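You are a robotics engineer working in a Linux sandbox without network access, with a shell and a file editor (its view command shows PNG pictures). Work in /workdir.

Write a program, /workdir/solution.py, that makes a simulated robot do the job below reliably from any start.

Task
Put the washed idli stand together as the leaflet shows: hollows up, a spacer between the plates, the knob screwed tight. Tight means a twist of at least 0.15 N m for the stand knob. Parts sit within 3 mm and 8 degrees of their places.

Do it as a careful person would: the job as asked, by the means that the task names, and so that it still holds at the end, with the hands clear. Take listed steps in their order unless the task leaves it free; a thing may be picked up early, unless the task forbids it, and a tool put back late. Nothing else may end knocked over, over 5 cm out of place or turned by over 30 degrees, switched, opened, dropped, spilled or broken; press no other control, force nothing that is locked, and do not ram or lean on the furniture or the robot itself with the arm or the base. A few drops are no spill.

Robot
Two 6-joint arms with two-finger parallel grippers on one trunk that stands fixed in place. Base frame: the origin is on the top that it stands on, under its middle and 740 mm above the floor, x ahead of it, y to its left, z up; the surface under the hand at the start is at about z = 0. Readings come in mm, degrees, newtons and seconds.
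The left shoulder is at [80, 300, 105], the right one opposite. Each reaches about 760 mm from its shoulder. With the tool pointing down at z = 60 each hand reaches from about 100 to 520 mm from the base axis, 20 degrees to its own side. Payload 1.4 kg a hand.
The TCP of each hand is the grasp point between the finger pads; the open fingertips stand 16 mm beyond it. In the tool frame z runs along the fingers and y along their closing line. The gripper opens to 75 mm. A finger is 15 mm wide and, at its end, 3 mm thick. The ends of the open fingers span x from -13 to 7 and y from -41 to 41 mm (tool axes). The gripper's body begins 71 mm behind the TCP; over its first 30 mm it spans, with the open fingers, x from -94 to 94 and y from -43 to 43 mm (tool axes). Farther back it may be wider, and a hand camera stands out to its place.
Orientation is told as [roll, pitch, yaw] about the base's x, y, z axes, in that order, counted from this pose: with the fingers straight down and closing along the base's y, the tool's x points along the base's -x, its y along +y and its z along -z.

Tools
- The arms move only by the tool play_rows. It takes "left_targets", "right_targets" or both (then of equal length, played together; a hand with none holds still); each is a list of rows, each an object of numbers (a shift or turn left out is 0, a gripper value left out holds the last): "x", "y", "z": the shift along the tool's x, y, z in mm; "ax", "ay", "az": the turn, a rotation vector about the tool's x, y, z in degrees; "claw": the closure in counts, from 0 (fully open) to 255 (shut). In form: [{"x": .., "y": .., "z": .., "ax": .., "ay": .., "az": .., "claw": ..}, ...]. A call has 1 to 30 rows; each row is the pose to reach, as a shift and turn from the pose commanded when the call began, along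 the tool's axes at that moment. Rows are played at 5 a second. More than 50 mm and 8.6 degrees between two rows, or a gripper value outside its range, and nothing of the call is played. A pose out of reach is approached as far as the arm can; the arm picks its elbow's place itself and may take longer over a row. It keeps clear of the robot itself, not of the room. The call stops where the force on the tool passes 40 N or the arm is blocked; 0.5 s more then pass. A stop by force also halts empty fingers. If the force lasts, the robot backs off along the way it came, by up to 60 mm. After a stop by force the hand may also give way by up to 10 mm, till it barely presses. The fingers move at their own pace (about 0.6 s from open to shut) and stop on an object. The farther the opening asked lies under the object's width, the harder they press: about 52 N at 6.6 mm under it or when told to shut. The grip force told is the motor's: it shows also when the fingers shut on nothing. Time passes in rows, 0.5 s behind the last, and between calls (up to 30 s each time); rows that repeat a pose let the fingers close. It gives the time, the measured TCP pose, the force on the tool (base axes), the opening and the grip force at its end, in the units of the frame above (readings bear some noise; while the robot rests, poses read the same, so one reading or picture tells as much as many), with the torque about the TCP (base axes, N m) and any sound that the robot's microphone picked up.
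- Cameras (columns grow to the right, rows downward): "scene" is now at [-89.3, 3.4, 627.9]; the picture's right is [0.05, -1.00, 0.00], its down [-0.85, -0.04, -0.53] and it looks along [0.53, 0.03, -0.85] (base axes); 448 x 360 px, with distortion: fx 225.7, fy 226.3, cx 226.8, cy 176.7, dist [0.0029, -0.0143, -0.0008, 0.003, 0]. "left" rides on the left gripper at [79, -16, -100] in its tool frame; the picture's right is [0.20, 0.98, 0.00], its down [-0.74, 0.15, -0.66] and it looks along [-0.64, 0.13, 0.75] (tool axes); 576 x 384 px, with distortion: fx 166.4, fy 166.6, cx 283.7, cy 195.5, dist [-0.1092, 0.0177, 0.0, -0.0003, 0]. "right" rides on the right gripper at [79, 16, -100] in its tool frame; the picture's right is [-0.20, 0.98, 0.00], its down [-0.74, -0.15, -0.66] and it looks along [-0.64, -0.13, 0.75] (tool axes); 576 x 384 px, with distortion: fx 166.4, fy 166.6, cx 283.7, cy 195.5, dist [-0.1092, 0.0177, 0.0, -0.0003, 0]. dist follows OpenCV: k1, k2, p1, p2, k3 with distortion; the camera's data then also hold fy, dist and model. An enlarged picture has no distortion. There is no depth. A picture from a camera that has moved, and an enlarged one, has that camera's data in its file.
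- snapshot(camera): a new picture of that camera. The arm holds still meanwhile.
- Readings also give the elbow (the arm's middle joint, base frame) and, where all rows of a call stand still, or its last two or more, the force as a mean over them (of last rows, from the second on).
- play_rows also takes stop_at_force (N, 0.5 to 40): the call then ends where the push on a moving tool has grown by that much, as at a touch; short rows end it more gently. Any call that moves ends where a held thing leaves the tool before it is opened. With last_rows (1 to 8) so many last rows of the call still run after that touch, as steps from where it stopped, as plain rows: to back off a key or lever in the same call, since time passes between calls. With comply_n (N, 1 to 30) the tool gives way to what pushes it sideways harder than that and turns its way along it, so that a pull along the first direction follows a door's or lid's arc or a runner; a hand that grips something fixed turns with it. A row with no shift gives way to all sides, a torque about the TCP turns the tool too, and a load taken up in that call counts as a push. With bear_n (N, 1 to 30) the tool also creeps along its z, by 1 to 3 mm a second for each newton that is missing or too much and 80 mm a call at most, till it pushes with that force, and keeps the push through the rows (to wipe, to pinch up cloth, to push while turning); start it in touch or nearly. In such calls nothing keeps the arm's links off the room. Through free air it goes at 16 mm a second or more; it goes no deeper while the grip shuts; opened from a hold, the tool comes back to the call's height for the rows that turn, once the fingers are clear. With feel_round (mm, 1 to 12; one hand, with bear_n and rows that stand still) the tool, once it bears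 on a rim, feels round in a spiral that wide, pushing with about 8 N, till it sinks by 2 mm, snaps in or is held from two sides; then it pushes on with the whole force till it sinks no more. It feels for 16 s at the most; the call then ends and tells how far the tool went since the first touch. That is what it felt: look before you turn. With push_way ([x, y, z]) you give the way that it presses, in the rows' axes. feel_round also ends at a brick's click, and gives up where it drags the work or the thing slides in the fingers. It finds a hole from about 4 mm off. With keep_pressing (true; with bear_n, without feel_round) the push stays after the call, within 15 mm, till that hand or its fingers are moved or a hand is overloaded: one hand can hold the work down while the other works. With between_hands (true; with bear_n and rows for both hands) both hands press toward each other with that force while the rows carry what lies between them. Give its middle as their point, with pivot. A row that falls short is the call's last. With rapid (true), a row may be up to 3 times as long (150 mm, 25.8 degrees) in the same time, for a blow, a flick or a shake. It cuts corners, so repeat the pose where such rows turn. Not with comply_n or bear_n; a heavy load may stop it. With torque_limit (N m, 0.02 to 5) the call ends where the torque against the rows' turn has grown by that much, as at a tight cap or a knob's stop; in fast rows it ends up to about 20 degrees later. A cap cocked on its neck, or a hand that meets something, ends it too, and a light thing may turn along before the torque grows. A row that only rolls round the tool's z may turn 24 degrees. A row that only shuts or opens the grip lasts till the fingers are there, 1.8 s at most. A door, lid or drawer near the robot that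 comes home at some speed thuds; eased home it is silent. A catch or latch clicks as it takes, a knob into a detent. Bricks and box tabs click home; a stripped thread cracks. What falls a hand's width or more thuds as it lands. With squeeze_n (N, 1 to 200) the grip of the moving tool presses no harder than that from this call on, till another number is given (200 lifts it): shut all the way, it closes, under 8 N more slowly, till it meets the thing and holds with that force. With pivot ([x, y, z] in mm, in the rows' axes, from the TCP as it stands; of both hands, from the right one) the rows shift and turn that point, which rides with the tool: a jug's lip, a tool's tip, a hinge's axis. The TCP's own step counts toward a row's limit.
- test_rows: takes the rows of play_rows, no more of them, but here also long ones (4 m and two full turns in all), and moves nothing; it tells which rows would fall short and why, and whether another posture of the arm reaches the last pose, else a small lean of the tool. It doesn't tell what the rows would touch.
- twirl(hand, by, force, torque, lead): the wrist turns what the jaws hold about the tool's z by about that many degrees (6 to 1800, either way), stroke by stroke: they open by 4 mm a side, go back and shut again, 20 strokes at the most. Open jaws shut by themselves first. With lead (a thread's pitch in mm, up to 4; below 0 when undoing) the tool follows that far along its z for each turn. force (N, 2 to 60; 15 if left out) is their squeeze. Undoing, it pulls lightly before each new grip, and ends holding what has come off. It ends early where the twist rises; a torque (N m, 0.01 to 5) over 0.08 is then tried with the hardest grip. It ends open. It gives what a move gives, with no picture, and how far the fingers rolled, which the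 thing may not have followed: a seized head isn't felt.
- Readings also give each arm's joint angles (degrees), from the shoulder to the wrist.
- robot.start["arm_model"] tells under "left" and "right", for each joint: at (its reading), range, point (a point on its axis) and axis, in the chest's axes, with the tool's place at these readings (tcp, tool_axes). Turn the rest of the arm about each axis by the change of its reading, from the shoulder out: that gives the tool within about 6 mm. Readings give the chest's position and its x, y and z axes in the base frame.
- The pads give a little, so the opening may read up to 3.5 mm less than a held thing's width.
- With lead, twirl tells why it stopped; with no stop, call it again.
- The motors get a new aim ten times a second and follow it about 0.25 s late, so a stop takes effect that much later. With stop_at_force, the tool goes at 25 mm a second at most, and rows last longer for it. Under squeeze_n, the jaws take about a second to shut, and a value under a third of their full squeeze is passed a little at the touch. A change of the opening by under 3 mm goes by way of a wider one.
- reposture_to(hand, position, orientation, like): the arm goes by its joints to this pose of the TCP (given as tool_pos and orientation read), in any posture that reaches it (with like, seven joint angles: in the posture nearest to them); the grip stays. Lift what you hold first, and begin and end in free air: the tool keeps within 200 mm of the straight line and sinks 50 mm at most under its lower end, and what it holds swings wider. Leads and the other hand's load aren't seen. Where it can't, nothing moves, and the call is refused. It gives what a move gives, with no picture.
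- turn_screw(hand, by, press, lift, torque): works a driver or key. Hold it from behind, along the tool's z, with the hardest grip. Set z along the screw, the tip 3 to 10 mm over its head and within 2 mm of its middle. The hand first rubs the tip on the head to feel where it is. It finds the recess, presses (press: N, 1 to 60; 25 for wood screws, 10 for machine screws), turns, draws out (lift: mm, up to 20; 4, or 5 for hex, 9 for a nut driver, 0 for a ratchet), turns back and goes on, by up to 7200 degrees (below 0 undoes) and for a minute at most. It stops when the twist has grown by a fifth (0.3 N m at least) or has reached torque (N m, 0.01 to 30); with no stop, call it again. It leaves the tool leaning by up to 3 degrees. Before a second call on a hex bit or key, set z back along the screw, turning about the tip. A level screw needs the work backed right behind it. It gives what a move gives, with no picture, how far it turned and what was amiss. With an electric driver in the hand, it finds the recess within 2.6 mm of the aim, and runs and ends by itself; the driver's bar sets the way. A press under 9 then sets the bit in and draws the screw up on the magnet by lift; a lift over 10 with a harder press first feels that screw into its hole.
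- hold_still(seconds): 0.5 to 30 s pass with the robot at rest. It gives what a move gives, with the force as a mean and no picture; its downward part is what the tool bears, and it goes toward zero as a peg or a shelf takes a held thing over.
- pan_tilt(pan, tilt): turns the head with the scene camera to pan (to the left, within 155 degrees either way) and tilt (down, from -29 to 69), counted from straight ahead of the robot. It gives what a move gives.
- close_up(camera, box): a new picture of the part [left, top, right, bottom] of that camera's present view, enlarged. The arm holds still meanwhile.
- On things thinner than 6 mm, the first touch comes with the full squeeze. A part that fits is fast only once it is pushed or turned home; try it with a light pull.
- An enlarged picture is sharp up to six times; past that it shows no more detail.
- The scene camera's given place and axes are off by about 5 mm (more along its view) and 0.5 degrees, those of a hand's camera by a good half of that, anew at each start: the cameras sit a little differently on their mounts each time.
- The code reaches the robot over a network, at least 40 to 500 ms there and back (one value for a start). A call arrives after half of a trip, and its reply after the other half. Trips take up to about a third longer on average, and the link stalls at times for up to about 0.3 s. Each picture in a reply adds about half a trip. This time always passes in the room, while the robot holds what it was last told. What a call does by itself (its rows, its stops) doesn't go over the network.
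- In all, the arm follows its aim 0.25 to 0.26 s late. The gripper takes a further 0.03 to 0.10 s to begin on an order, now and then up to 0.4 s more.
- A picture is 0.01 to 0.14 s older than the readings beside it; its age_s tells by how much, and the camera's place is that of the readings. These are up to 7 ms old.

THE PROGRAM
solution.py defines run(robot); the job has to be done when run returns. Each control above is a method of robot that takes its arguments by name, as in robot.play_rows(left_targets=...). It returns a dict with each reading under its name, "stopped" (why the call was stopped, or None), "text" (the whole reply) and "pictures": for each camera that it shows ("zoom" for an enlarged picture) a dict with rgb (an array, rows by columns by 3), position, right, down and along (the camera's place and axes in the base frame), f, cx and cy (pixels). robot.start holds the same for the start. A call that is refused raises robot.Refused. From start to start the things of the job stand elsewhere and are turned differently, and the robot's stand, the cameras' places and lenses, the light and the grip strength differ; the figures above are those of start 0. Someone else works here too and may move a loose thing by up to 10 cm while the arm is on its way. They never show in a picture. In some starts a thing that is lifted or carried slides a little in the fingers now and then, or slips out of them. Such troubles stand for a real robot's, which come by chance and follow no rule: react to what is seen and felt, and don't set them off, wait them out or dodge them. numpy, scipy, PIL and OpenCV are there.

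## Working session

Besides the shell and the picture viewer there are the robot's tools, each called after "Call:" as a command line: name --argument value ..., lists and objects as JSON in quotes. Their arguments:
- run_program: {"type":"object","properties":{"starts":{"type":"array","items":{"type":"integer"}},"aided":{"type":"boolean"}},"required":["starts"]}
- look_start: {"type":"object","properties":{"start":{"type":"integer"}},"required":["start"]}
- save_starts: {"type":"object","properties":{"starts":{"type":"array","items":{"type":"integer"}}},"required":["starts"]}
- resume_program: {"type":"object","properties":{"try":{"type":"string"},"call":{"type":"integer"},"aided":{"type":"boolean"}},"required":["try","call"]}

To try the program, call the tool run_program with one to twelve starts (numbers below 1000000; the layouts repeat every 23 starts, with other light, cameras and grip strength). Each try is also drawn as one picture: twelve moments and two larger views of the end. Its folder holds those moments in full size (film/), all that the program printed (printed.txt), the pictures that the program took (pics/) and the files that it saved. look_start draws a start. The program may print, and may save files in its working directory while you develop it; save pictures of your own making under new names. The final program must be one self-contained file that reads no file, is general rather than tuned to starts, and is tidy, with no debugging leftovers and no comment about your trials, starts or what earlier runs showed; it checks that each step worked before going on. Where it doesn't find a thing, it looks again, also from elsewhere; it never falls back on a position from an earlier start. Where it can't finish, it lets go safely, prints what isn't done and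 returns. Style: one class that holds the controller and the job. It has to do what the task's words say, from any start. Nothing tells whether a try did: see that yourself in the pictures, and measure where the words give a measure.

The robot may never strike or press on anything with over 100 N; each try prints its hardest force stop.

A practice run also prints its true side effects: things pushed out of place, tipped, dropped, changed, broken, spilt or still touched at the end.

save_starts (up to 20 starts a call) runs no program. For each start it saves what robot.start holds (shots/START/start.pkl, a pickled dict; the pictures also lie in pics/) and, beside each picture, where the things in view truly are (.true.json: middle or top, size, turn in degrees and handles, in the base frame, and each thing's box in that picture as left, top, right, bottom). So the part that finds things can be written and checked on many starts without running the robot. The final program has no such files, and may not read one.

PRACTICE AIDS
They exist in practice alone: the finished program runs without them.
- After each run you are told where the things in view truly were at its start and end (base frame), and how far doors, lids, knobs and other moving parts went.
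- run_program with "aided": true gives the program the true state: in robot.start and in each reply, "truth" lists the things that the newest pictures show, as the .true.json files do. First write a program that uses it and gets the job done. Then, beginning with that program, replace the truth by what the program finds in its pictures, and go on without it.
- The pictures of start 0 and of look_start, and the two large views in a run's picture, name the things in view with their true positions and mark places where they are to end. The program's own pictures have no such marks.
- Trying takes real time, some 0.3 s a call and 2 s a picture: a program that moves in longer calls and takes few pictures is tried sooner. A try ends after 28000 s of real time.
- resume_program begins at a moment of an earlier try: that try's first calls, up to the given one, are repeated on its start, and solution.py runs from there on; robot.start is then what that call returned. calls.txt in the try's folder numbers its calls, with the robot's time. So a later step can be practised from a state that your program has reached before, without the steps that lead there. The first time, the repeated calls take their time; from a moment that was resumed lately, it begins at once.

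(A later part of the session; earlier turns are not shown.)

```bash
cd /workdir; python3 -c "
import json,pickle
for s in range(23):
    t=json.load(open(f'shots/{s}/pics/000_scene.true.json'))['things']
    st=pickle.load(open(f'shots/{s}/start.pkl','rb'))
    print('START',s,st['head pan, tilt'],st['pictures']['scene']['position'],st['pictures']['scene']['f'],st['pictures']['left']['f'],st['pictures']['left']['rgb'].shape,st['left_tool_pos'],st['right_tool_pos'], st['arm_model']['left']['point'][0], st['chest position'])
    for o in sorted(t,key=lambda o:o['name']): print('   ',o['name'],o['centre'],o['size'],o['yaw'],o['tilt'],o['foot_top_z'],{k:v for k,v in o.items() if k not in ('name','centre','size','yaw','tilt','foot_top_z','box')} or '')
"
```

```text
START 0 [2.8, 58.0] [-89.3   3.4 627.9] 225.7 166.4 (384, 576, 3) [398.9, 296.8, 112.9] [398.3, -297.0, 120.0] [60.0, 300.0, -40.9] [-0.2, 0.1, 104.9]
    green tray [351.0, 383.0, 6.0] [290.0, 340.0, 11.0] -95.0 0 [0.0, 11.0] 
    idli plate [267.0, 335.0, 16.0] [160.0, 160.0, 24.0] -95.0 0 [4.0, 28.0] 
    idli plate [227.0, -221.0, 16.0] [160.0, 160.0, 24.0] -62.0 0 [4.0, 28.0] 
    idli plate [435.0, 431.0, 16.0] [160.0, 160.0, 24.0] -55.0 0 [4.0, 28.0] 
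    idli plate [401.0, -306.0, 16.0] [160.0, 160.0, 24.0] -22.0 0 [4.0, 28.0] 
    idli stand foot [442.0, 57.0, 65.0] [120.0, 120.0, 131.0] 14.0 0 [0.0, 131.0] 
    leaflet [646.0, 55.0, 133.0] [420.0, 193.0, 265.0] -89.0 0 [0.0, 265.0] 
    light green tray [314.0, -264.0, 6.0] [290.0, 340.0, 11.0] -82.0 0 [0.0, 11.0] 
    spacer sleeve [200.0, 470.0, 16.0] [18.0, 18.0, 24.0] 94.0 0 [4.0, 28.0] 
    spacer sleeve [330.0, -467.0, 12.0] [18.0, 18.0, 24.0] -88.0 0 [0.0, 24.0] 
    spacer sleeve [291.0, 447.0, 16.0] [18.0, 18.0, 24.0] 28.0 0 [4.0, 28.0] 
    stand knob [382.0, -145.0, 24.0] [34.0, 34.0, 39.0] 138.0 0 [4.0, 43.0] 
START 1 [-3.9, 59.0] [-90.6  -4.8 626.7] 223.4 166.4 (384, 576, 3) [398.7, 296.6, 110.8] [398.4, -296.7, 116.9] [60.0, 300.0, -40.9] [0.1, 0.1, 105.1]
    green tray [370.0, 270.0, 6.0] [290.0, 340.0, 11.0] -90.0 0 [0.0, 11.0] 
    idli plate [290.0, 215.0, 16.0] [160.0, 160.0, 24.0] -90.0 0 [4.0, 28.0] 
    idli plate [260.0, -300.0, 16.0] [160.0, 160.0, 24.0] -67.0 0 [4.0, 28.0] 
    idli plate [450.0, 325.0, 16.0] [160.0, 160.0, 24.0] -50.0 0 [4.0, 28.0] 
    idli plate [426.0, -402.0, 16.0] [160.0, 160.0, 24.0] -27.0 0 [4.0, 28.0] 
    idli stand foot [304.0, -78.0, 65.0] [120.0, 120.0, 131.0] -155.0 0 [0.0, 131.0] 
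    leaflet [651.0, -71.0, 133.0] [420.0, 193.0, 265.0] -89.0 0 [0.0, 265.0] 
    light green tray [343.0, -351.0, 6.0] [290.0, 340.0, 11.0] -87.0 0 [0.0, 11.0] 
    spacer sleeve [207.0, -486.0, 16.0] [18.0, 18.0, 24.0] -87.0 0 [4.0, 28.0] 
    spacer sleeve [251.0, 89.0, 12.0] [18.0, 18.0, 24.0] -159.0 0 [0.0, 24.0] 
    stand knob [442.0, -256.0, 24.0] [34.0, 34.0, 39.0] -87.0 0 [4.0, 43.0] 
START 2 [5.0, 59.2] [-90.9   6.1 626.5] 204.4 166.4 (384, 576, 3) [397.0, 296.1, 112.3] [398.6, -296.6, 119.1] [60.0, 300.0, -40.9] [-0.1, 0.1, 104.8]
    green tray [305.0, 308.0, 6.0] [290.0, 340.0, 11.0] -94.0 0 [0.0, 11.0] 
    idli plate [221.0, 259.0, 16.0] [160.0, 160.0, 24.0] -94.0 0 [4.0, 28.0] 
    idli plate [240.0, -265.0, 16.0] [160.0, 160.0, 24.0] -70.0 0 [4.0, 28.0] 
    idli plate [388.0, 358.0, 16.0] [160.0, 160.0, 24.0] -54.0 0 [4.0, 28.0] 
    idli plate [400.0, -375.0, 16.0] [160.0, 160.0, 24.0] -30.0 0 [4.0, 28.0] 
    idli stand foot [160.0, 13.0, 65.0] [120.0, 120.0, 131.0] -137.0 0 [0.0, 131.0] 
    leaflet [598.0, -38.0, 133.0] [420.0, 193.0, 265.0] -89.0 0 [0.0, 265.0] 
    light green tray [320.0, -320.0, 6.0] [290.0, 340.0, 11.0] -90.0 0 [0.0, 11.0] 
    spacer sleeve [185.0, 522.0, 12.0] [18.0, 18.0, 24.0] -171.0 0 [0.0, 24.0] 
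    spacer sleeve [282.0, 96.0, 12.0] [18.0, 18.0, 24.0] -150.0 0 [0.0, 24.0] 
    stand knob [424.0, -230.0, 24.0] [34.0, 34.0, 39.0] -90.0 0 [4.0, 43.0] 
START 3 [-6.8, 61.5] [-93.8  -7.9 623.8] 223.5 166.4 (384, 576, 3) [398.0, 296.4, 113.8] [397.0, -296.4, 120.8] [60.0, 300.0, -40.9] [-0.1, -0.1, 105.1]
    green tray [370.0, 270.0, 6.0] [290.0, 340.0, 11.0] -90.0 0 [0.0, 11.0] 
    idli plate [290.0, 215.0, 16.0] [160.0, 160.0, 24.0] -90.0 0 [4.0, 28.0] 
    idli plate [265.0, -249.0, 16.0] [160.0, 160.0, 24.0] -72.0 0 [4.0, 28.0] 
    idli plate [450.0, 325.0, 16.0] [160.0, 160.0, 24.0] -50.0 0 [4.0, 28.0] 
    idli plate [421.0, -364.0, 16.0] [160.0, 160.0, 24.0] -32.0 0 [4.0, 28.0] 
    idli stand foot [170.0, -24.0, 65.0] [120.0, 120.0, 131.0] 32.0 0 [0.0, 131.0] 
    leaflet [645.0, -50.0, 133.0] [420.0, 193.0, 265.0] -90.0 0 [0.0, 265.0] 
    light green tray [343.0, -306.0, 6.0] [290.0, 340.0, 11.0] -92.0 0 [0.0, 11.0] 
    spacer sleeve [38.0, 154.0, 12.0] [18.0, 18.0, 24.0] -138.0 0 [0.0, 24.0] 
    spacer sleeve [262.0, -551.0, 12.0] [18.0, 18.0, 24.0] -169.0 0 [0.0, 24.0] 
    spacer sleeve [511.0, 74.0, 12.0] [18.0, 18.0, 24.0] 85.0 0 [0.0, 24.0] 
    stand knob [450.0, -220.0, 24.0] [34.0, 34.0, 39.0] -92.0 0 [4.0, 43.0] 
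START 4 [8.1, 64.6] [-97.9   8.9 620.2] 206.3 166.4 (384, 576, 3) [397.9, 296.2, 111.9] [398.3, -296.0, 118.7] [60.0, 300.0, -40.9] [-0.1, -0.0, 105.0]
    green tray [317.0, 393.0, 6.0] [290.0, 340.0, 11.0] -98.0 0 [0.0, 11.0] 
    idli plate [230.0, 349.0, 16.0] [160.0, 160.0, 24.0] -98.0 0 [4.0, 28.0] 
    idli plate [240.0, -201.0, 16.0] [160.0, 160.0, 24.0] -72.0 0 [4.0, 28.0] 
    idli plate [404.0, 436.0, 16.0] [160.0, 160.0, 24.0] -58.0 0 [4.0, 28.0] 
    idli plate [396.0, -317.0, 16.0] [160.0, 160.0, 24.0] -32.0 0 [4.0, 28.0] 
    idli stand foot [362.0, 124.0, 65.0] [120.0, 120.0, 131.0] 13.0 0 [0.0, 131.0] 
    leaflet [645.0, 50.0, 133.0] [420.0, 193.0, 265.0] -90.0 0 [0.0, 265.0] 
    light green tray [318.0, -259.0, 6.0] [290.0, 340.0, 11.0] -92.0 0 [0.0, 11.0] 
    spacer sleeve [208.0, 163.0, 12.0] [18.0, 18.0, 24.0] -128.0 0 [0.0, 24.0] 
    spacer sleeve [510.0, 168.0, 12.0] [18.0, 18.0, 24.0] -56.0 0 [0.0, 24.0] 
    stand knob [425.0, -173.0, 24.0] [34.0, 34.0, 39.0] -92.0 0 [4.0, 43.0] 
START 5 [-4.3, 57.3] [-88.6  -5.4 628.8] 247.1 166.4 (384, 576, 3) [398.0, 296.6, 105.3] [398.5, -296.2, 118.9] [60.0, 300.0, -40.9] [0.0, -0.0, 105.1]
    green tray [357.0, 308.0, 6.0] [290.0, 340.0, 11.0] -92.0 0 [0.0, 11.0] 
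    idli plate [275.0, 255.0, 16.0] [160.0, 160.0, 24.0] -92.0 0 [4.0, 28.0] 
    idli plate [253.0, -329.0, 16.0] [160.0, 160.0, 24.0] -63.0 0 [4.0, 28.0] 
    idli plate [439.0, 360.0, 16.0] [160.0, 160.0, 24.0] -52.0 0 [4.0, 28.0] 
    idli plate [425.0, -418.0, 16.0] [160.0, 160.0, 24.0] -23.0 0 [4.0, 28.0] 
    idli stand foot [300.0, -93.0, 65.0] [120.0, 120.0, 131.0] -70.0 0 [0.0, 131.0] 
    leaflet [645.0, -50.0, 133.0] [420.0, 193.0, 265.0] -90.0 0 [0.0, 265.0] 
    light green tray [339.0, -374.0, 6.0] [290.0, 340.0, 11.0] -83.0 0 [0.0, 11.0] 
    spacer sleeve [261.0, -513.0, 16.0] [18.0, 18.0, 24.0] 130.0 0 [4.0, 28.0] 
    spacer sleeve [360.0, 81.0, 12.0] [18.0, 18.0, 24.0] 6.0 0 [0.0, 24.0] 
    stand knob [432.0, -271.0, 24.0] [34.0, 34.0, 39.0] -83.0 0 [4.0, 43.0] 
START 6 [-4.4, 55.0] [-86.1  -5.6 631.7] 223.2 166.4 (384, 576, 3) [396.9, 296.8, 113.3] [397.6, -295.9, 120.2] [60.0, 300.0, -40.9] [0.1, -0.1, 104.9]
    green tray [319.0, 248.0, 6.0] [290.0, 340.0, 11.0] -92.0 0 [0.0, 11.0] 
    idli plate [237.0, 196.0, 16.0] [160.0, 160.0, 24.0] -92.0 0 [4.0, 28.0] 
    idli plate [260.0, -351.0, 16.0] [160.0, 160.0, 24.0] -76.0 0 [4.0, 28.0] 
    idli plate [400.0, 300.0, 16.0] [160.0, 160.0, 24.0] -52.0 0 [4.0, 28.0] 
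    idli plate [408.0, -477.0, 16.0] [160.0, 160.0, 24.0] -36.0 0 [4.0, 28.0] 
    idli stand foot [395.0, -74.0, 65.0] [120.0, 120.0, 131.0] 87.0 0 [0.0, 131.0] 
    leaflet [645.0, -75.0, 133.0] [420.0, 193.0, 265.0] -91.0 0 [0.0, 265.0] 
    light green tray [334.0, -414.0, 6.0] [290.0, 340.0, 11.0] -96.0 0 [0.0, 11.0] 
    spacer sleeve [302.0, -176.0, 12.0] [18.0, 18.0, 24.0] 52.0 0 [0.0, 24.0] 
    spacer sleeve [458.0, 41.0, 12.0] [18.0, 18.0, 24.0] 134.0 0 [0.0, 24.0] 
    stand knob [446.0, -335.0, 24.0] [34.0, 34.0, 39.0] -96.0 0 [4.0, 43.0] 
START 7 [-5.3, 57.0] [-88.5  -6.6 629.1] 226.6 166.4 (384, 576, 3) [398.6, 296.2, 111.1] [398.4, -296.4, 117.4] [60.0, 300.0, -40.9] [0.0, 0.1, 105.0]
    green tray [342.0, 301.0, 6.0] [290.0, 340.0, 11.0] -94.0 0 [0.0, 11.0] 
    idli plate [258.0, 252.0, 16.0] [160.0, 160.0, 24.0] -94.0 0 [4.0, 28.0] 
    idli plate [226.0, -338.0, 16.0] [160.0, 160.0, 24.0] -69.0 0 [4.0, 28.0] 
    idli plate [426.0, 350.0, 16.0] [160.0, 160.0, 24.0] -54.0 0 [4.0, 28.0] 
    idli plate [388.0, -446.0, 16.0] [160.0, 160.0, 24.0] -29.0 0 [4.0, 28.0] 
    idli stand foot [366.0, -127.0, 65.0] [120.0, 120.0, 131.0] 126.0 0 [0.0, 131.0] 
    leaflet [645.0, -50.0, 133.0] [420.0, 193.0, 265.0] -90.0 0 [0.0, 265.0] 
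    light green tray [307.0, -392.0, 6.0] [290.0, 340.0, 11.0] -89.0 0 [0.0, 11.0] 
    spacer sleeve [207.0, 364.0, 16.0] [18.0, 18.0, 24.0] -100.0 0 [4.0, 28.0] 
    spacer sleeve [196.0, -524.0, 16.0] [18.0, 18.0, 24.0] -28.0 0 [4.0, 28.0] 
    spacer sleeve [244.0, 75.0, 12.0] [18.0, 18.0, 24.0] -83.0 0 [0.0, 24.0] 
    stand knob [409.0, -300.0, 24.0] [34.0, 34.0, 39.0] -89.0 0 [4.0, 43.0] 
START 8 [-7.0, 58.5] [-90.4  -8.6 627.3] 243.9 166.4 (384, 576, 3) [397.0, 296.2, 112.3] [398.5, -296.7, 118.9] [60.0, 300.0, -40.9] [0.1, 0.1, 105.2]
    green tray [320.0, 270.0, 6.0] [290.0, 340.0, 11.0] -90.0 0 [0.0, 11.0] 
    idli plate [251.0, 228.0, 16.0] [160.0, 160.0, 24.0] 104.0 0 [4.0, 28.0] 
    idli plate [240.0, -315.0, 16.0] [160.0, 160.0, 24.0] -70.0 0 [4.0, 28.0] 
    idli plate [490.0, 338.0, 15.0] [160.0, 160.0, 24.0] -128.0 4 [-4.0, 34.0] 
    idli plate [400.0, -425.0, 16.0] [160.0, 160.0, 24.0] -30.0 0 [4.0, 28.0] 
    idli stand foot [376.0, -60.0, 65.0] [120.0, 120.0, 131.0] 29.0 0 [0.0, 131.0] 
    leaflet [595.0, -50.0, 133.0] [420.0, 193.0, 265.0] -90.0 0 [0.0, 265.0] 
    light green tray [320.0, -370.0, 6.0] [290.0, 340.0, 11.0] -90.0 0 [0.0, 11.0] 
    spacer sleeve [96.0, 53.0, 12.0] [18.0, 18.0, 24.0] -54.0 0 [0.0, 24.0] 
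    spacer sleeve [128.0, -486.0, 8.0] [18.0, 18.0, 24.0] 78.0 90 [-3.0, 20.0] 
    stand knob [424.0, -280.0, 24.0] [34.0, 34.0, 39.0] -90.0 0 [4.0, 43.0] 
START 9 [11.3, 56.4] [-88.9  14.2 629.9] 244.7 166.4 (384, 576, 3) [398.4, 296.3, 112.2] [398.9, -296.8, 118.8] [60.0, 300.0, -40.9] [-0.1, -0.1, 104.8]
    green tray [357.0, 513.0, 6.0] [290.0, 340.0, 11.0] -88.0 0 [0.0, 11.0] 
    idli plate [278.0, 455.0, 16.0] [160.0, 160.0, 24.0] -88.0 0 [4.0, 28.0] 
    idli plate [241.0, -164.0, 16.0] [160.0, 160.0, 24.0] -68.0 0 [4.0, 28.0] 
    idli plate [435.0, 570.0, 16.0] [160.0, 160.0, 24.0] -48.0 0 [4.0, 28.0] 
    idli plate [405.0, -268.0, 16.0] [160.0, 160.0, 24.0] -28.0 0 [4.0, 28.0] 
    idli stand foot [425.0, 83.0, 65.0] [120.0, 120.0, 131.0] 148.0 0 [0.0, 131.0] 
    leaflet [635.0, 76.0, 133.0] [420.0, 193.0, 265.0] -87.0 0 [0.0, 265.0] 
    light green tray [323.0, -216.0, 6.0] [290.0, 340.0, 11.0] -88.0 0 [0.0, 11.0] 
    spacer sleeve [471.0, 250.0, 12.0] [18.0, 18.0, 24.0] 51.0 0 [0.0, 24.0] 
    spacer sleeve [367.0, -90.0, 16.0] [18.0, 18.0, 24.0] 6.0 0 [4.0, 28.0] 
    spacer sleeve [184.0, 216.0, 12.0] [18.0, 18.0, 24.0] -30.0 0 [0.0, 24.0] 
    stand knob [424.0, -122.0, 24.0] [34.0, 34.0, 39.0] -88.0 0 [4.0, 43.0] 
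START 10 [2.8, 57.8] [-89.2   3.5 628.1] 218.3 166.4 (384, 576, 3) [393.4, 296.2, 114.6] [399.0, -296.7, 119.2] [60.0, 300.0, -40.9] [-0.1, 0.1, 105.0]
    green tray [351.0, 365.0, 6.0] [290.0, 340.0, 11.0] -93.0 0 [0.0, 11.0] 
    idli plate [268.0, 315.0, 16.0] [160.0, 160.0, 24.0] -93.0 0 [4.0, 28.0] 
    idli plate [238.0, -231.0, 16.0] [160.0, 160.0, 24.0] -62.0 0 [4.0, 28.0] 
    idli plate [519.0, 420.0, 15.0] [160.0, 160.0, 24.0] 42.0 4 [-4.0, 34.0] 
    idli plate [413.0, -316.0, 16.0] [160.0, 160.0, 24.0] -22.0 0 [4.0, 28.0] 
    idli stand foot [385.0, 74.0, 65.0] [120.0, 120.0, 131.0] 160.0 0 [0.0, 131.0] 
    leaflet [645.0, 50.0, 133.0] [420.0, 193.0, 265.0] -90.0 0 [0.0, 265.0] 
    light green tray [325.0, -273.0, 6.0] [290.0, 340.0, 11.0] -82.0 0 [0.0, 11.0] 
    spacer sleeve [293.0, 490.0, 16.0] [18.0, 18.0, 24.0] -74.0 0 [4.0, 28.0] 
    spacer sleeve [247.0, -414.0, 16.0] [18.0, 18.0, 24.0] 27.0 0 [4.0, 28.0] 
    spacer sleeve [516.0, 120.0, 12.0] [18.0, 18.0, 24.0] -75.0 0 [0.0, 24.0] 
    stand knob [415.0, -169.0, 24.0] [34.0, 34.0, 39.0] -82.0 0 [4.0, 43.0] 
START 11 [-15.2, 58.6] [-92.4 -18.4 627.1] 216.7 166.4 (384, 576, 3) [399.0, 296.5, 111.9] [398.2, -296.5, 120.0] [60.0, 300.0, -40.9] [0.1, -0.1, 105.1]
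    green tray [365.0, 183.0, 6.0] [290.0, 340.0, 11.0] -91.0 0 [0.0, 11.0] 
    idli plate [283.0, 130.0, 16.0] [160.0, 160.0, 24.0] -91.0 0 [4.0, 28.0] 
    idli plate [239.0, -353.0, 16.0] [160.0, 160.0, 24.0] -74.0 0 [4.0, 28.0] 
    idli plate [446.0, 237.0, 16.0] [160.0, 160.0, 24.0] -51.0 0 [4.0, 28.0] 
    idli plate [391.0, -474.0, 16.0] [160.0, 160.0, 24.0] -34.0 0 [4.0, 28.0] 
    idli stand foot [260.0, -126.0, 65.0] [120.0, 120.0, 131.0] -127.0 0 [0.0, 131.0] 
    leaflet [635.0, -200.0, 133.0] [420.0, 193.0, 265.0] -86.0 0 [0.0, 265.0] 
    light green tray [315.0, -413.0, 6.0] [290.0, 340.0, 11.0] -94.0 0 [0.0, 11.0] 
    spacer sleeve [214.0, 255.0, 16.0] [18.0, 18.0, 24.0] -167.0 0 [4.0, 28.0] 
    spacer sleeve [284.0, -658.0, 12.0] [18.0, 18.0, 24.0] 31.0 0 [0.0, 24.0] 
    spacer sleeve [262.0, 237.0, 16.0] [18.0, 18.0, 24.0] -38.0 0 [4.0, 28.0] 
    stand knob [425.0, -331.0, 24.0] [34.0, 34.0, 39.0] -94.0 0 [4.0, 43.0] 
START 12 [-2.4, 60.0] [-91.7  -2.8 625.4] 223.9 166.4 (384, 576, 3) [398.5, 296.2, 118.0] [395.2, -296.8, 125.3] [60.0, 300.0, -40.9] [-0.1, 0.0, 105.0]
    green tray [345.0, 268.0, 6.0] [290.0, 340.0, 11.0] -85.0 0 [0.0, 11.0] 
    idli plate [271.0, 207.0, 16.0] [160.0, 160.0, 24.0] -85.0 0 [4.0, 28.0] 
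    idli plate [241.0, -313.0, 16.0] [160.0, 160.0, 24.0] -57.0 0 [4.0, 28.0] 
    idli plate [420.0, 330.0, 16.0] [160.0, 160.0, 24.0] -45.0 0 [4.0, 28.0] 
    idli plate [422.0, -384.0, 16.0] [160.0, 160.0, 24.0] -17.0 0 [4.0, 28.0] 
    idli stand foot [185.0, -63.0, 65.0] [120.0, 120.0, 131.0] -138.0 0 [0.0, 131.0] 
    leaflet [645.0, -50.0, 133.0] [420.0, 193.0, 265.0] -90.0 0 [0.0, 265.0] 
    light green tray [332.0, -349.0, 6.0] [290.0, 340.0, 11.0] -77.0 0 [0.0, 11.0] 
    spacer sleeve [196.0, 341.0, 16.0] [18.0, 18.0, 24.0] -131.0 0 [4.0, 28.0] 
    spacer sleeve [225.0, -454.0, 16.0] [18.0, 18.0, 24.0] 112.0 0 [4.0, 28.0] 
    spacer sleeve [237.0, 359.0, 16.0] [18.0, 18.0, 24.0] 86.0 0 [4.0, 28.0] 
    stand knob [406.0, -230.0, 24.0] [34.0, 34.0, 39.0] 69.0 0 [4.0, 43.0] 
START 13 [-10.4, 57.1] [-89.4 -13.  629. ] 198.7 166.4 (384, 576, 3) [397.1, 296.6, 113.3] [397.6, -296.4, 120.5] [60.0, 300.0, -40.9] [-0.1, -0.1, 105.0]
    green tray [347.0, 234.0, 6.0] [290.0, 340.0, 11.0] -91.0 0 [0.0, 11.0] 
    idli plate [266.0, 180.0, 16.0] [160.0, 160.0, 24.0] -91.0 0 [4.0, 28.0] 
    idli plate [264.0, -398.0, 16.0] [160.0, 160.0, 24.0] -64.0 0 [4.0, 28.0] 
    idli plate [428.0, 288.0, 16.0] [160.0, 160.0, 24.0] -51.0 0 [4.0, 28.0] 
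    idli plate [434.0, -492.0, 16.0] [160.0, 160.0, 24.0] -24.0 0 [4.0, 28.0] 
    idli stand foot [273.0, -122.0, 65.0] [120.0, 120.0, 131.0] 104.0 0 [0.0, 131.0] 
    leaflet [650.0, -107.0, 133.0] [420.0, 193.0, 265.0] -91.0 0 [0.0, 265.0] 
    light green tray [349.0, -445.0, 6.0] [290.0, 340.0, 11.0] -84.0 0 [0.0, 11.0] 
    spacer sleeve [232.0, 47.0, 12.0] [18.0, 18.0, 24.0] 2.0 0 [0.0, 24.0] 
    spacer sleeve [205.0, -570.0, 16.0] [18.0, 18.0, 24.0] 34.0 0 [4.0, 28.0] 
    spacer sleeve [449.0, 16.0, 12.0] [18.0, 18.0, 24.0] -98.0 0 [0.0, 24.0] 
    stand knob [444.0, -345.0, 24.0] [34.0, 34.0, 39.0] -84.0 0 [4.0, 43.0] 
START 14 [10.4, 65.2] [-99.1  11.2 619.6] 209.6 166.4 (384, 576, 3) [397.0, 297.0, 112.2] [398.3, -297.1, 119.3] [60.0, 300.0, -40.9] [0.1, -0.0, 105.0]
    green tray [320.0, 420.0, 6.0] [290.0, 340.0, 11.0] -90.0 0 [0.0, 11.0] 
    idli plate [240.0, 365.0, 16.0] [160.0, 160.0, 24.0] -90.0 0 [4.0, 28.0] 
    idli plate [239.0, -171.0, 16.0] [160.0, 160.0, 24.0] -70.0 0 [4.0, 28.0] 
    idli plate [400.0, 475.0, 16.0] [160.0, 160.0, 24.0] -50.0 0 [4.0, 28.0] 
    idli plate [399.0, -281.0, 16.0] [160.0, 160.0, 24.0] -30.0 0 [4.0, 28.0] 
    idli stand foot [225.0, 72.0, 65.0] [120.0, 120.0, 131.0] -46.0 0 [0.0, 131.0] 
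    leaflet [595.0, 100.0, 133.0] [420.0, 193.0, 265.0] -90.0 0 [0.0, 265.0] 
    light green tray [319.0, -226.0, 6.0] [290.0, 340.0, 11.0] -90.0 0 [0.0, 11.0] 
    spacer sleeve [123.0, 504.0, 12.0] [18.0, 18.0, 24.0] 37.0 0 [0.0, 24.0] 
    spacer sleeve [187.0, -348.0, 16.0] [18.0, 18.0, 24.0] -139.0 0 [4.0, 28.0] 
    spacer sleeve [336.0, 214.0, 12.0] [18.0, 18.0, 24.0] 30.0 0 [0.0, 24.0] 
    stand knob [423.0, -136.0, 24.0] [34.0, 34.0, 39.0] -90.0 0 [4.0, 43.0] 
START 15 [-5.4, 59.0] [-90.7  -6.6 626.7] 216.6 166.4 (384, 576, 3) [391.9, 296.1, 114.4] [398.5, -296.7, 118.5] [60.0, 300.0, -40.9] [0.2, -0.1, 105.0]
    green tray [355.0, 232.0, 6.0] [290.0, 340.0, 11.0] -87.0 0 [0.0, 11.0] 
    idli plate [277.0, 174.0, 16.0] [160.0, 160.0, 24.0] -87.0 0 [4.0, 28.0] 
    idli plate [272.0, -307.0, 16.0] [160.0, 160.0, 24.0] -69.0 0 [4.0, 28.0] 
    idli plate [432.0, 291.0, 16.0] [160.0, 160.0, 24.0] -47.0 0 [4.0, 28.0] 
    idli plate [433.0, -416.0, 16.0] [160.0, 160.0, 24.0] -29.0 0 [4.0, 28.0] 
    idli stand foot [261.0, -92.0, 65.0] [120.0, 120.0, 131.0] 38.0 0 [0.0, 131.0] 
    leaflet [645.0, -50.0, 133.0] [420.0, 193.0, 265.0] -90.0 0 [0.0, 265.0] 
    light green tray [353.0, -362.0, 6.0] [290.0, 340.0, 11.0] -89.0 0 [0.0, 11.0] 
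    spacer sleeve [210.0, 316.0, 16.0] [18.0, 18.0, 24.0] -24.0 0 [4.0, 28.0] 
    spacer sleeve [127.0, -450.0, 12.0] [18.0, 18.0, 24.0] -121.0 0 [0.0, 24.0] 
    spacer sleeve [433.0, 439.0, 12.0] [18.0, 18.0, 24.0] 56.0 0 [0.0, 24.0] 
    stand knob [474.0, -252.0, 24.0] [34.0, 34.0, 39.0] 139.0 0 [4.0, 43.0] 
START 16 [0.6, 55.5] [-86.5   0.8 631. ] 235.9 166.4 (384, 576, 3) [397.6, 296.6, 104.5] [399.3, -296.0, 120.9] [60.0, 300.0, -40.9] [-0.0, -0.1, 105.0]
    green tray [310.0, 301.0, 6.0] [290.0, 340.0, 11.0] -90.0 0 [0.0, 11.0] 
    idli plate [230.0, 246.0, 16.0] [160.0, 160.0, 24.0] -90.0 0 [4.0, 28.0] 
    idli plate [231.0, -256.0, 16.0] [160.0, 160.0, 24.0] -76.0 0 [4.0, 28.0] 
    idli plate [390.0, 356.0, 16.0] [160.0, 160.0, 24.0] -50.0 0 [4.0, 28.0] 
    idli plate [377.0, -383.0, 16.0] [160.0, 160.0, 24.0] -36.0 0 [4.0, 28.0] 
    idli stand foot [169.0, 30.0, 65.0] [120.0, 120.0, 131.0] -84.0 0 [0.0, 131.0] 
    leaflet [596.0, -11.0, 133.0] [420.0, 193.0, 265.0] -90.0 0 [0.0, 265.0] 
    light green tray [304.0, -319.0, 6.0] [290.0, 340.0, 11.0] -96.0 0 [0.0, 11.0] 
    spacer sleeve [333.0, 546.0, 12.0] [18.0, 18.0, 24.0] -148.0 0 [0.0, 24.0] 
    spacer sleeve [257.0, -125.0, 12.0] [18.0, 18.0, 24.0] 162.0 0 [0.0, 24.0] 
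    spacer sleeve [299.0, 114.0, 12.0] [18.0, 18.0, 24.0] 140.0 0 [0.0, 24.0] 
    stand knob [403.0, -222.0, 24.0] [34.0, 34.0, 39.0] -108.0 0 [4.0, 43.0] 
START 17 [-9.0, 55.3] [-87.1 -11.5 631.3] 232.1 166.4 (384, 576, 3) [398.9, 296.5, 111.6] [398.7, -297.0, 119.0] [60.0, 300.0, -40.9] [-0.0, 0.1, 104.9]
    green tray [320.0, 270.0, 6.0] [290.0, 340.0, 11.0] -90.0 0 [0.0, 11.0] 
    idli plate [240.0, 215.0, 16.0] [160.0, 160.0, 24.0] -90.0 0 [4.0, 28.0] 
    idli plate [240.0, -315.0, 16.0] [160.0, 160.0, 24.0] -70.0 0 [4.0, 28.0] 
    idli plate [400.0, 325.0, 16.0] [160.0, 160.0, 24.0] -50.0 0 [4.0, 28.0] 
    idli plate [400.0, -425.0, 16.0] [160.0, 160.0, 24.0] -30.0 0 [4.0, 28.0] 
    idli stand foot [155.0, -50.0, 65.0] [120.0, 120.0, 131.0] -146.0 0 [0.0, 131.0] 
    leaflet [603.0, -68.0, 133.0] [420.0, 193.0, 265.0] -90.0 0 [0.0, 265.0] 
    light green tray [320.0, -370.0, 6.0] [290.0, 340.0, 11.0] -90.0 0 [0.0, 11.0] 
    spacer sleeve [372.0, 186.0, 16.0] [18.0, 18.0, 24.0] 19.0 0 [4.0, 28.0] 
    spacer sleeve [92.0, -501.0, 12.0] [18.0, 18.0, 24.0] -44.0 0 [0.0, 24.0] 
    spacer sleeve [249.0, 361.0, 16.0] [18.0, 18.0, 24.0] -71.0 0 [4.0, 28.0] 
    stand knob [424.0, -280.0, 24.0] [34.0, 34.0, 39.0] -90.0 0 [4.0, 43.0] 
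START 18 [-0.1, 56.4] [-8.74e+01 -1.00e-01  6.30e+02] 220.5 166.4 (384, 576, 3) [392.9, 296.8, 113.6] [398.1, -296.0, 119.2] [60.0, 300.0, -40.9] [-0.3, 0.1, 104.9]
    green tray [364.0, 372.0, 6.0] [290.0, 340.0, 11.0] -92.0 0 [0.0, 11.0] 
    idli plate [282.0, 321.0, 16.0] [160.0, 160.0, 24.0] -92.0 0 [4.0, 28.0] 
    idli plate [243.0, -181.0, 16.0] [160.0, 160.0, 24.0] -63.0 0 [4.0, 28.0] 
    idli plate [447.0, 424.0, 16.0] [160.0, 160.0, 24.0] -52.0 0 [4.0, 28.0] 
    idli plate [415.0, -271.0, 16.0] [160.0, 160.0, 24.0] -23.0 0 [4.0, 28.0] 
    idli stand foot [307.0, 131.0, 65.0] [120.0, 120.0, 131.0] 88.0 0 [0.0, 131.0] 
    leaflet [650.0, 39.0, 133.0] [420.0, 193.0, 265.0] -90.0 0 [0.0, 265.0] 
    light green tray [329.0, -226.0, 6.0] [290.0, 340.0, 11.0] -83.0 0 [0.0, 11.0] 
    spacer sleeve [383.0, 575.0, 12.0] [18.0, 18.0, 24.0] -151.0 0 [0.0, 24.0] 
    spacer sleeve [228.0, -488.0, 12.0] [18.0, 18.0, 24.0] 3.0 0 [0.0, 24.0] 
    spacer sleeve [459.0, 83.0, 12.0] [18.0, 18.0, 24.0] -167.0 0 [0.0, 24.0] 
    stand knob [421.0, -124.0, 24.0] [34.0, 34.0, 39.0] -83.0 0 [4.0, 43.0] 
START 19 [-5.4, 55.8] [-87.1  -6.9 630.7] 239.8 166.4 (384, 576, 3) [397.9, 296.1, 111.9] [398.6, -296.3, 119.0] [60.0, 300.0, -40.9] [0.0, -0.1, 104.9]
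    green tray [370.0, 270.0, 6.0] [290.0, 340.0, 11.0] -90.0 0 [0.0, 11.0] 
    idli plate [290.0, 215.0, 16.0] [160.0, 160.0, 24.0] -90.0 0 [4.0, 28.0] 
    idli plate [290.0, -315.0, 16.0] [160.0, 160.0, 24.0] -70.0 0 [4.0, 28.0] 
    idli plate [472.0, 323.0, 17.0] [160.0, 160.0, 24.0] -83.0 1 [3.0, 30.0] 
    idli plate [450.0, -425.0, 16.0] [160.0, 160.0, 24.0] -30.0 0 [4.0, 28.0] 
    idli stand foot [403.0, -57.0, 65.0] [120.0, 120.0, 131.0] -170.0 0 [0.0, 131.0] 
    leaflet [645.0, -50.0, 133.0] [420.0, 193.0, 265.0] -90.0 0 [0.0, 265.0] 
    light green tray [370.0, -370.0, 6.0] [290.0, 340.0, 11.0] -90.0 0 [0.0, 11.0] 
    spacer sleeve [322.0, 484.0, 12.0] [18.0, 18.0, 24.0] -107.0 0 [0.0, 24.0] 
    spacer sleeve [133.0, -490.0, 12.0] [18.0, 18.0, 24.0] 71.0 0 [0.0, 24.0] 
    spacer sleeve [407.0, 72.0, 12.0] [18.0, 18.0, 24.0] 114.0 0 [0.0, 24.0] 
    stand knob [473.0, -261.0, 24.0] [34.0, 34.0, 39.0] 125.0 0 [4.0, 43.0] 
START 20 [6.3, 54.7] [-86.1   8.2 632. ] 206.2 166.4 (384, 576, 3) [398.4, 297.1, 105.5] [400.7, -296.3, 116.5] [60.0, 300.0, -40.9] [0.1, 0.0, 105.1]
    green tray [370.0, 370.0, 6.0] [290.0, 340.0, 11.0] -90.0 0 [0.0, 11.0] 
    idli plate [290.0, 315.0, 16.0] [160.0, 160.0, 24.0] -90.0 0 [4.0, 28.0] 
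    idli plate [268.0, -216.0, 16.0] [160.0, 160.0, 24.0] -74.0 0 [4.0, 28.0] 
    idli plate [450.0, 425.0, 16.0] [160.0, 160.0, 24.0] -50.0 0 [4.0, 28.0] 
    idli plate [420.0, -337.0, 16.0] [160.0, 160.0, 24.0] -34.0 0 [4.0, 28.0] 
    idli stand foot [276.0, 134.0, 65.0] [120.0, 120.0, 131.0] 179.0 0 [0.0, 131.0] 
    leaflet [645.0, 50.0, 133.0] [420.0, 193.0, 265.0] -90.0 0 [0.0, 265.0] 
    light green tray [344.0, -277.0, 6.0] [290.0, 340.0, 11.0] -94.0 0 [0.0, 11.0] 
    spacer sleeve [197.0, 551.0, 12.0] [18.0, 18.0, 24.0] 106.0 0 [0.0, 24.0] 
    spacer sleeve [377.0, 179.0, 12.0] [18.0, 18.0, 24.0] -28.0 0 [0.0, 24.0] 
    stand knob [454.0, -195.0, 24.0] [34.0, 34.0, 39.0] -94.0 0 [4.0, 43.0] 
START 21 [-2.3, 56.2] [-85.5  -3.1 627.5] 214.8 166.4 (384, 576, 3) [397.5, 296.3, 112.3] [398.2, -296.6, 119.3] [60.0, 300.0, -40.9] [0.1, 0.1, 105.0]
    green tray [347.0, 350.0, 6.0] [290.0, 340.0, 11.0] -80.0 0 [0.0, 11.0] 
    idli plate [278.0, 281.0, 16.0] [160.0, 160.0, 24.0] -80.0 0 [4.0, 28.0] 
    idli plate [290.0, -265.0, 16.0] [160.0, 160.0, 24.0] -70.0 0 [4.0, 28.0] 
    idli plate [416.0, 418.0, 16.0] [160.0, 160.0, 24.0] -40.0 0 [4.0, 28.0] 
    idli plate [450.0, -375.0, 16.0] [160.0, 160.0, 24.0] -30.0 0 [4.0, 28.0] 
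    idli stand foot [447.0, -85.0, 65.0] [120.0, 120.0, 131.0] -176.0 0 [0.0, 131.0] 
    leaflet [645.0, 0.0, 133.0] [420.0, 193.0, 265.0] -90.0 0 [0.0, 265.0] 
    light green tray [370.0, -320.0, 6.0] [290.0, 340.0, 11.0] -90.0 0 [0.0, 11.0] 
    spacer sleeve [407.0, 124.0, 12.0] [18.0, 18.0, 24.0] 126.0 0 [0.0, 24.0] 
    spacer sleeve [249.0, -513.0, 12.0] [18.0, 18.0, 24.0] 167.0 0 [0.0, 24.0] 
    stand knob [474.0, -230.0, 24.0] [34.0, 34.0, 39.0] -90.0 0 [4.0, 43.0] 
START 22 [-14.1, 54.4] [-87.4 -18.2 632.5] 225.3 166.4 (384, 576, 3) [399.0, 296.4, 111.8] [398.9, -296.1, 118.9] [60.0, 300.0, -40.9] [0.1, 0.0, 105.1]
    green tray [320.0, 212.0, 6.0] [290.0, 340.0, 11.0] -90.0 0 [0.0, 11.0] 
    idli plate [240.0, 156.0, 16.0] [160.0, 160.0, 24.0] -90.0 0 [4.0, 28.0] 
    idli plate [241.0, -399.0, 16.0] [160.0, 160.0, 24.0] -68.0 0 [4.0, 28.0] 
    idli plate [466.0, 256.0, 17.0] [160.0, 160.0, 24.0] -88.0 1 [3.0, 30.0] 
    idli plate [404.0, -505.0, 16.0] [160.0, 160.0, 24.0] -28.0 0 [4.0, 28.0] 
    idli stand foot [216.0, -81.0, 65.0] [120.0, 120.0, 131.0] 83.0 0 [0.0, 131.0] 
    leaflet [636.0, -260.0, 133.0] [420.0, 193.0, 265.0] -89.0 0 [0.0, 265.0] 
    light green tray [322.0, -452.0, 6.0] [290.0, 340.0, 11.0] -88.0 0 [0.0, 11.0] 
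    spacer sleeve [355.0, 262.0, 16.0] [18.0, 18.0, 24.0] 140.0 0 [4.0, 28.0] 
    spacer sleeve [327.0, -629.0, 12.0] [18.0, 18.0, 24.0] -85.0 0 [0.0, 24.0] 
    spacer sleeve [377.0, 80.0, 16.0] [18.0, 18.0, 24.0] -106.0 0 [4.0, 28.0] 
    stand knob [424.0, -359.0, 24.0] [34.0, 34.0, 39.0] -88.0 0 [4.0, 43.0] 
```

```bash
cd /workdir; mkdir -p v; python3 -c "
from PIL import Image
for k,ss in enumerate([range(0,12),range(12,23)]):
    M=Image.new('RGB',(448*4,360*3))
    for i,s in enumerate(ss):
        M.paste(Image.open(f'shots/{s}/pics/000_scene.png'),(448*(i%4),360*(i//4)))
    M.save(f'v/scenes{k}.png')
"
cat > solution.py <<'E'
import numpy as np
from PIL import Image
def run(robot):
    r=robot.close_up(camera='scene',box=[150,20,300,135])
    print(r['text']); print({k:(v if k!='rgb' else v.shape) for k,v in r['pictures']['zoom'].items()})
    robot.close_up(camera='scene',box=[155,35,230,95])
    robot.close_up(camera='scene',box=[220,35,295,95])
    robot.close_up(camera='scene',box=[155,70,230,130])
    robot.close_up(camera='scene',box=[220,70,295,130])
    robot.close_up(camera='scene',box=[183,105,258,165])
    robot.close_up(camera='scene',box=[270,168,345,228])
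    r=robot.close_up(camera='right',box=[200,70,380,190])
    print(r['text']); print({k:(v if k!='rgb' else v.shape) for k,v in r['pictures']['zoom'].items()})
    robot.close_up(camera='right',box=[365,70,461,134])
    robot.close_up(camera='right',box=[100,85,196,149])
    robot.close_up(camera='right',box=[360,160,576,384])
    robot.close_up(camera='left',box=[0,160,260,384])
    robot.close_up(camera='left',box=[390,45,486,109])
    r=robot.pan_tilt(pan=5,tilt=35)
    print(r['text'], r['pictures'].keys())
    r=robot.play_rows(left_targets=[{'z':-20},{'z':-40}])
    print(r['text'], r['pictures'].keys())
    print(r.keys())
    print(dir(robot))
E
```

```text
(no output)
```

Call:
run_program --starts '[0]' --aided true

```text
start 0: the program ran to its end; ended at 3 s after 15 calls; force stops 0; side effects: none; picture: runs/004_start0/film.png
truly, at the start (base frame, mm): idli stand foot middle [442.0, 57.0, 65.0], turned 14.0 degrees; idli plate middle [267.0, 335.0, 16.0], turned -95.0 degrees; spacer sleeve middle [200.0, 470.0, 16.0], turned 94.0 degrees; idli plate middle [227.0, -221.0, 16.0], turned -62.0 degrees; spacer sleeve middle [330.0, -467.0, 12.0], turned -88.0 degrees; idli plate middle [435.0, 431.0, 16.0], turned -55.0 degrees; spacer sleeve middle [291.0, 447.0, 16.0], turned 28.0 degrees; idli plate middle [401.0, -306.0, 16.0], turned -22.0 degrees; stand knob middle [382.0, -145.0, 24.0], turned 138.0 degrees; light green tray middle [314.0, -264.0, 6.0], turned -82.0 degrees; green tray middle [351.0, 383.0, 6.0], turned -95.0 degrees; leaflet middle [646.0, 55.0, 133.0], turned -89.0 degrees
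truly, at the end (base frame, mm): idli stand foot middle [442.0, 57.0, 65.0], turned 14.0 degrees; idli plate middle [267.0, 335.0, 16.0], turned -95.0 degrees; spacer sleeve middle [200.0, 470.0, 16.0], turned 94.0 degrees; idli plate middle [227.0, -221.0, 16.0], turned -62.0 degrees; spacer sleeve middle [330.0, -467.0, 12.0], turned -88.0 degrees; idli plate middle [435.0, 431.0, 16.0], turned -55.0 degrees; spacer sleeve middle [291.0, 447.0, 16.0], turned 28.0 degrees; idli plate middle [401.0, -306.0, 16.0], turned -22.0 degrees; stand knob middle [382.0, -145.0, 24.0], turned 138.0 degrees; light green tray middle [314.0, -264.0, 6.0], turned -82.0 degrees; green tray middle [351.0, 383.0, 6.0], turned -95.0 degrees; leaflet middle [646.0, 55.0, 133.0], turned -89.0 degrees
0.6314]), 'along': array([ 0.6173, -0.1328, -0.7755]), 'f': 477.7, 'cx': 266.2, 'cy': 399.8, 'age_s': 0.085, 'rgb': (384, 576, 3)}
time: 2.3
left_tool_pos: [399.0, 296.7, 112.9]
left_orientation: [-0.2, 0.7, 0.1]
left_ft_force: [0.1, -0.7, 0.1]
left_torque: [-0.02, 0.01, 0.0]
left_opening: 74.9
left_grasp_force: 0.1
left_joint angles: [0.4, 25.5, 0.0, 76.1, 79.0, 89.8, 0.5]
left_elbow: [196.8, 299.7, 343.2]
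right_tool_pos: [398.3, -296.8, 120.0]
right_orientation: [0.2, 1.8, -0.1]
right_ft_force: [0.1, -0.8, 0.3]
right_torque: [-0.02, 0.0, -0.01]
right_opening: 75.1
right_grasp_force: 0.1
right_joint angles: [0.4, 26.6, 0.0, 73.1, 82.1, 89.8, 0.4]
right_elbow: [198.6, -298.4, 342.9]
chest position: [-0.2, 0.1, 104.9]
chest axes: [[1.0, 0.0, 0.0], [0.0, 1.0, 0.0], [0.0, 0.0, 1.0]]
head pan, tilt: [5.1, 35.0] dict_keys([])
time: 3.3
left_tool_pos: [399.4, 296.8, 150.8]
left_orientation: [-0.3, -0.1, 0.2]
left_ft_force: [3.1, 0.4, 0.9]
left_torque: [0.02, -0.04, 0.03]
left_opening: 74.9
left_grasp_force: 0.1
left_joint angles: [0.3, 25.9, 0.0, 66.8, 87.2, 89.7, 0.5]
left_elbow: [193.1, 297.7, 344.4]
right_tool_pos: [398.3, -296.9, 120.0]
right_orientation: [0.2, 1.8, -0.1]
right_ft_force: [-0.7, 0.0, 0.3]
right_torque: [0.01, -0.04, 0.02]
right_opening: 75.1
right_grasp_force: 0.1
right_joint angles: [0.4, 26.6, 0.0, 73.1, 82.1, 89.7, 0.4]
right_elbow: [198.6, -298.4, 342.9]
left joints allow a turn about the tool's z of: [0.0, 0.0]
chest position: [-0.2, 0.1, 104.9]
chest axes: [[1.0, 0.0, 0.0], [0.0, 1.0, 0.0], [0.0, 0.0, 1.0]]
head pan, tilt: [5.1, 35.0] dict_keys([])
dict_keys(['stopped', 'text', 'time', 'left_tool_pos', 'left_orientation', 'left_ft_force', 'left_torque', 'left_opening', 'left_grasp_force', 'left_joint angles', 'left_elbow', 'right_tool_pos', 'right_orientation', 'right_ft_force', 'right_torque', 'right_opening', 'right_grasp_force', 'right_joint angles', 'right_elbow', "left joints allow a turn about the tool's z of", 'chest position', 'chest axes', 'head pan, tilt', 'truth', 'pictures'])
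['Refused', '__class__', '__delattr__', '__dict__', '__dir__', '__doc__', '__eq__', '__firstlineno__', '__format__', '__ge__', '__getattr__', '__getattribute__', '__getstate__', '__gt__', '__hash__', '__init__', '__init_subclass__', '__le__', '__lt__', '__module__', '__ne__', '__new__', '__reduce__', '__reduce_ex__', '__repr__', '__setattr__', '__sizeof__', '__static_attributes__', '__str__', '__subclasshook__', '__weakref__', '_answer', '_n', 'start']
```

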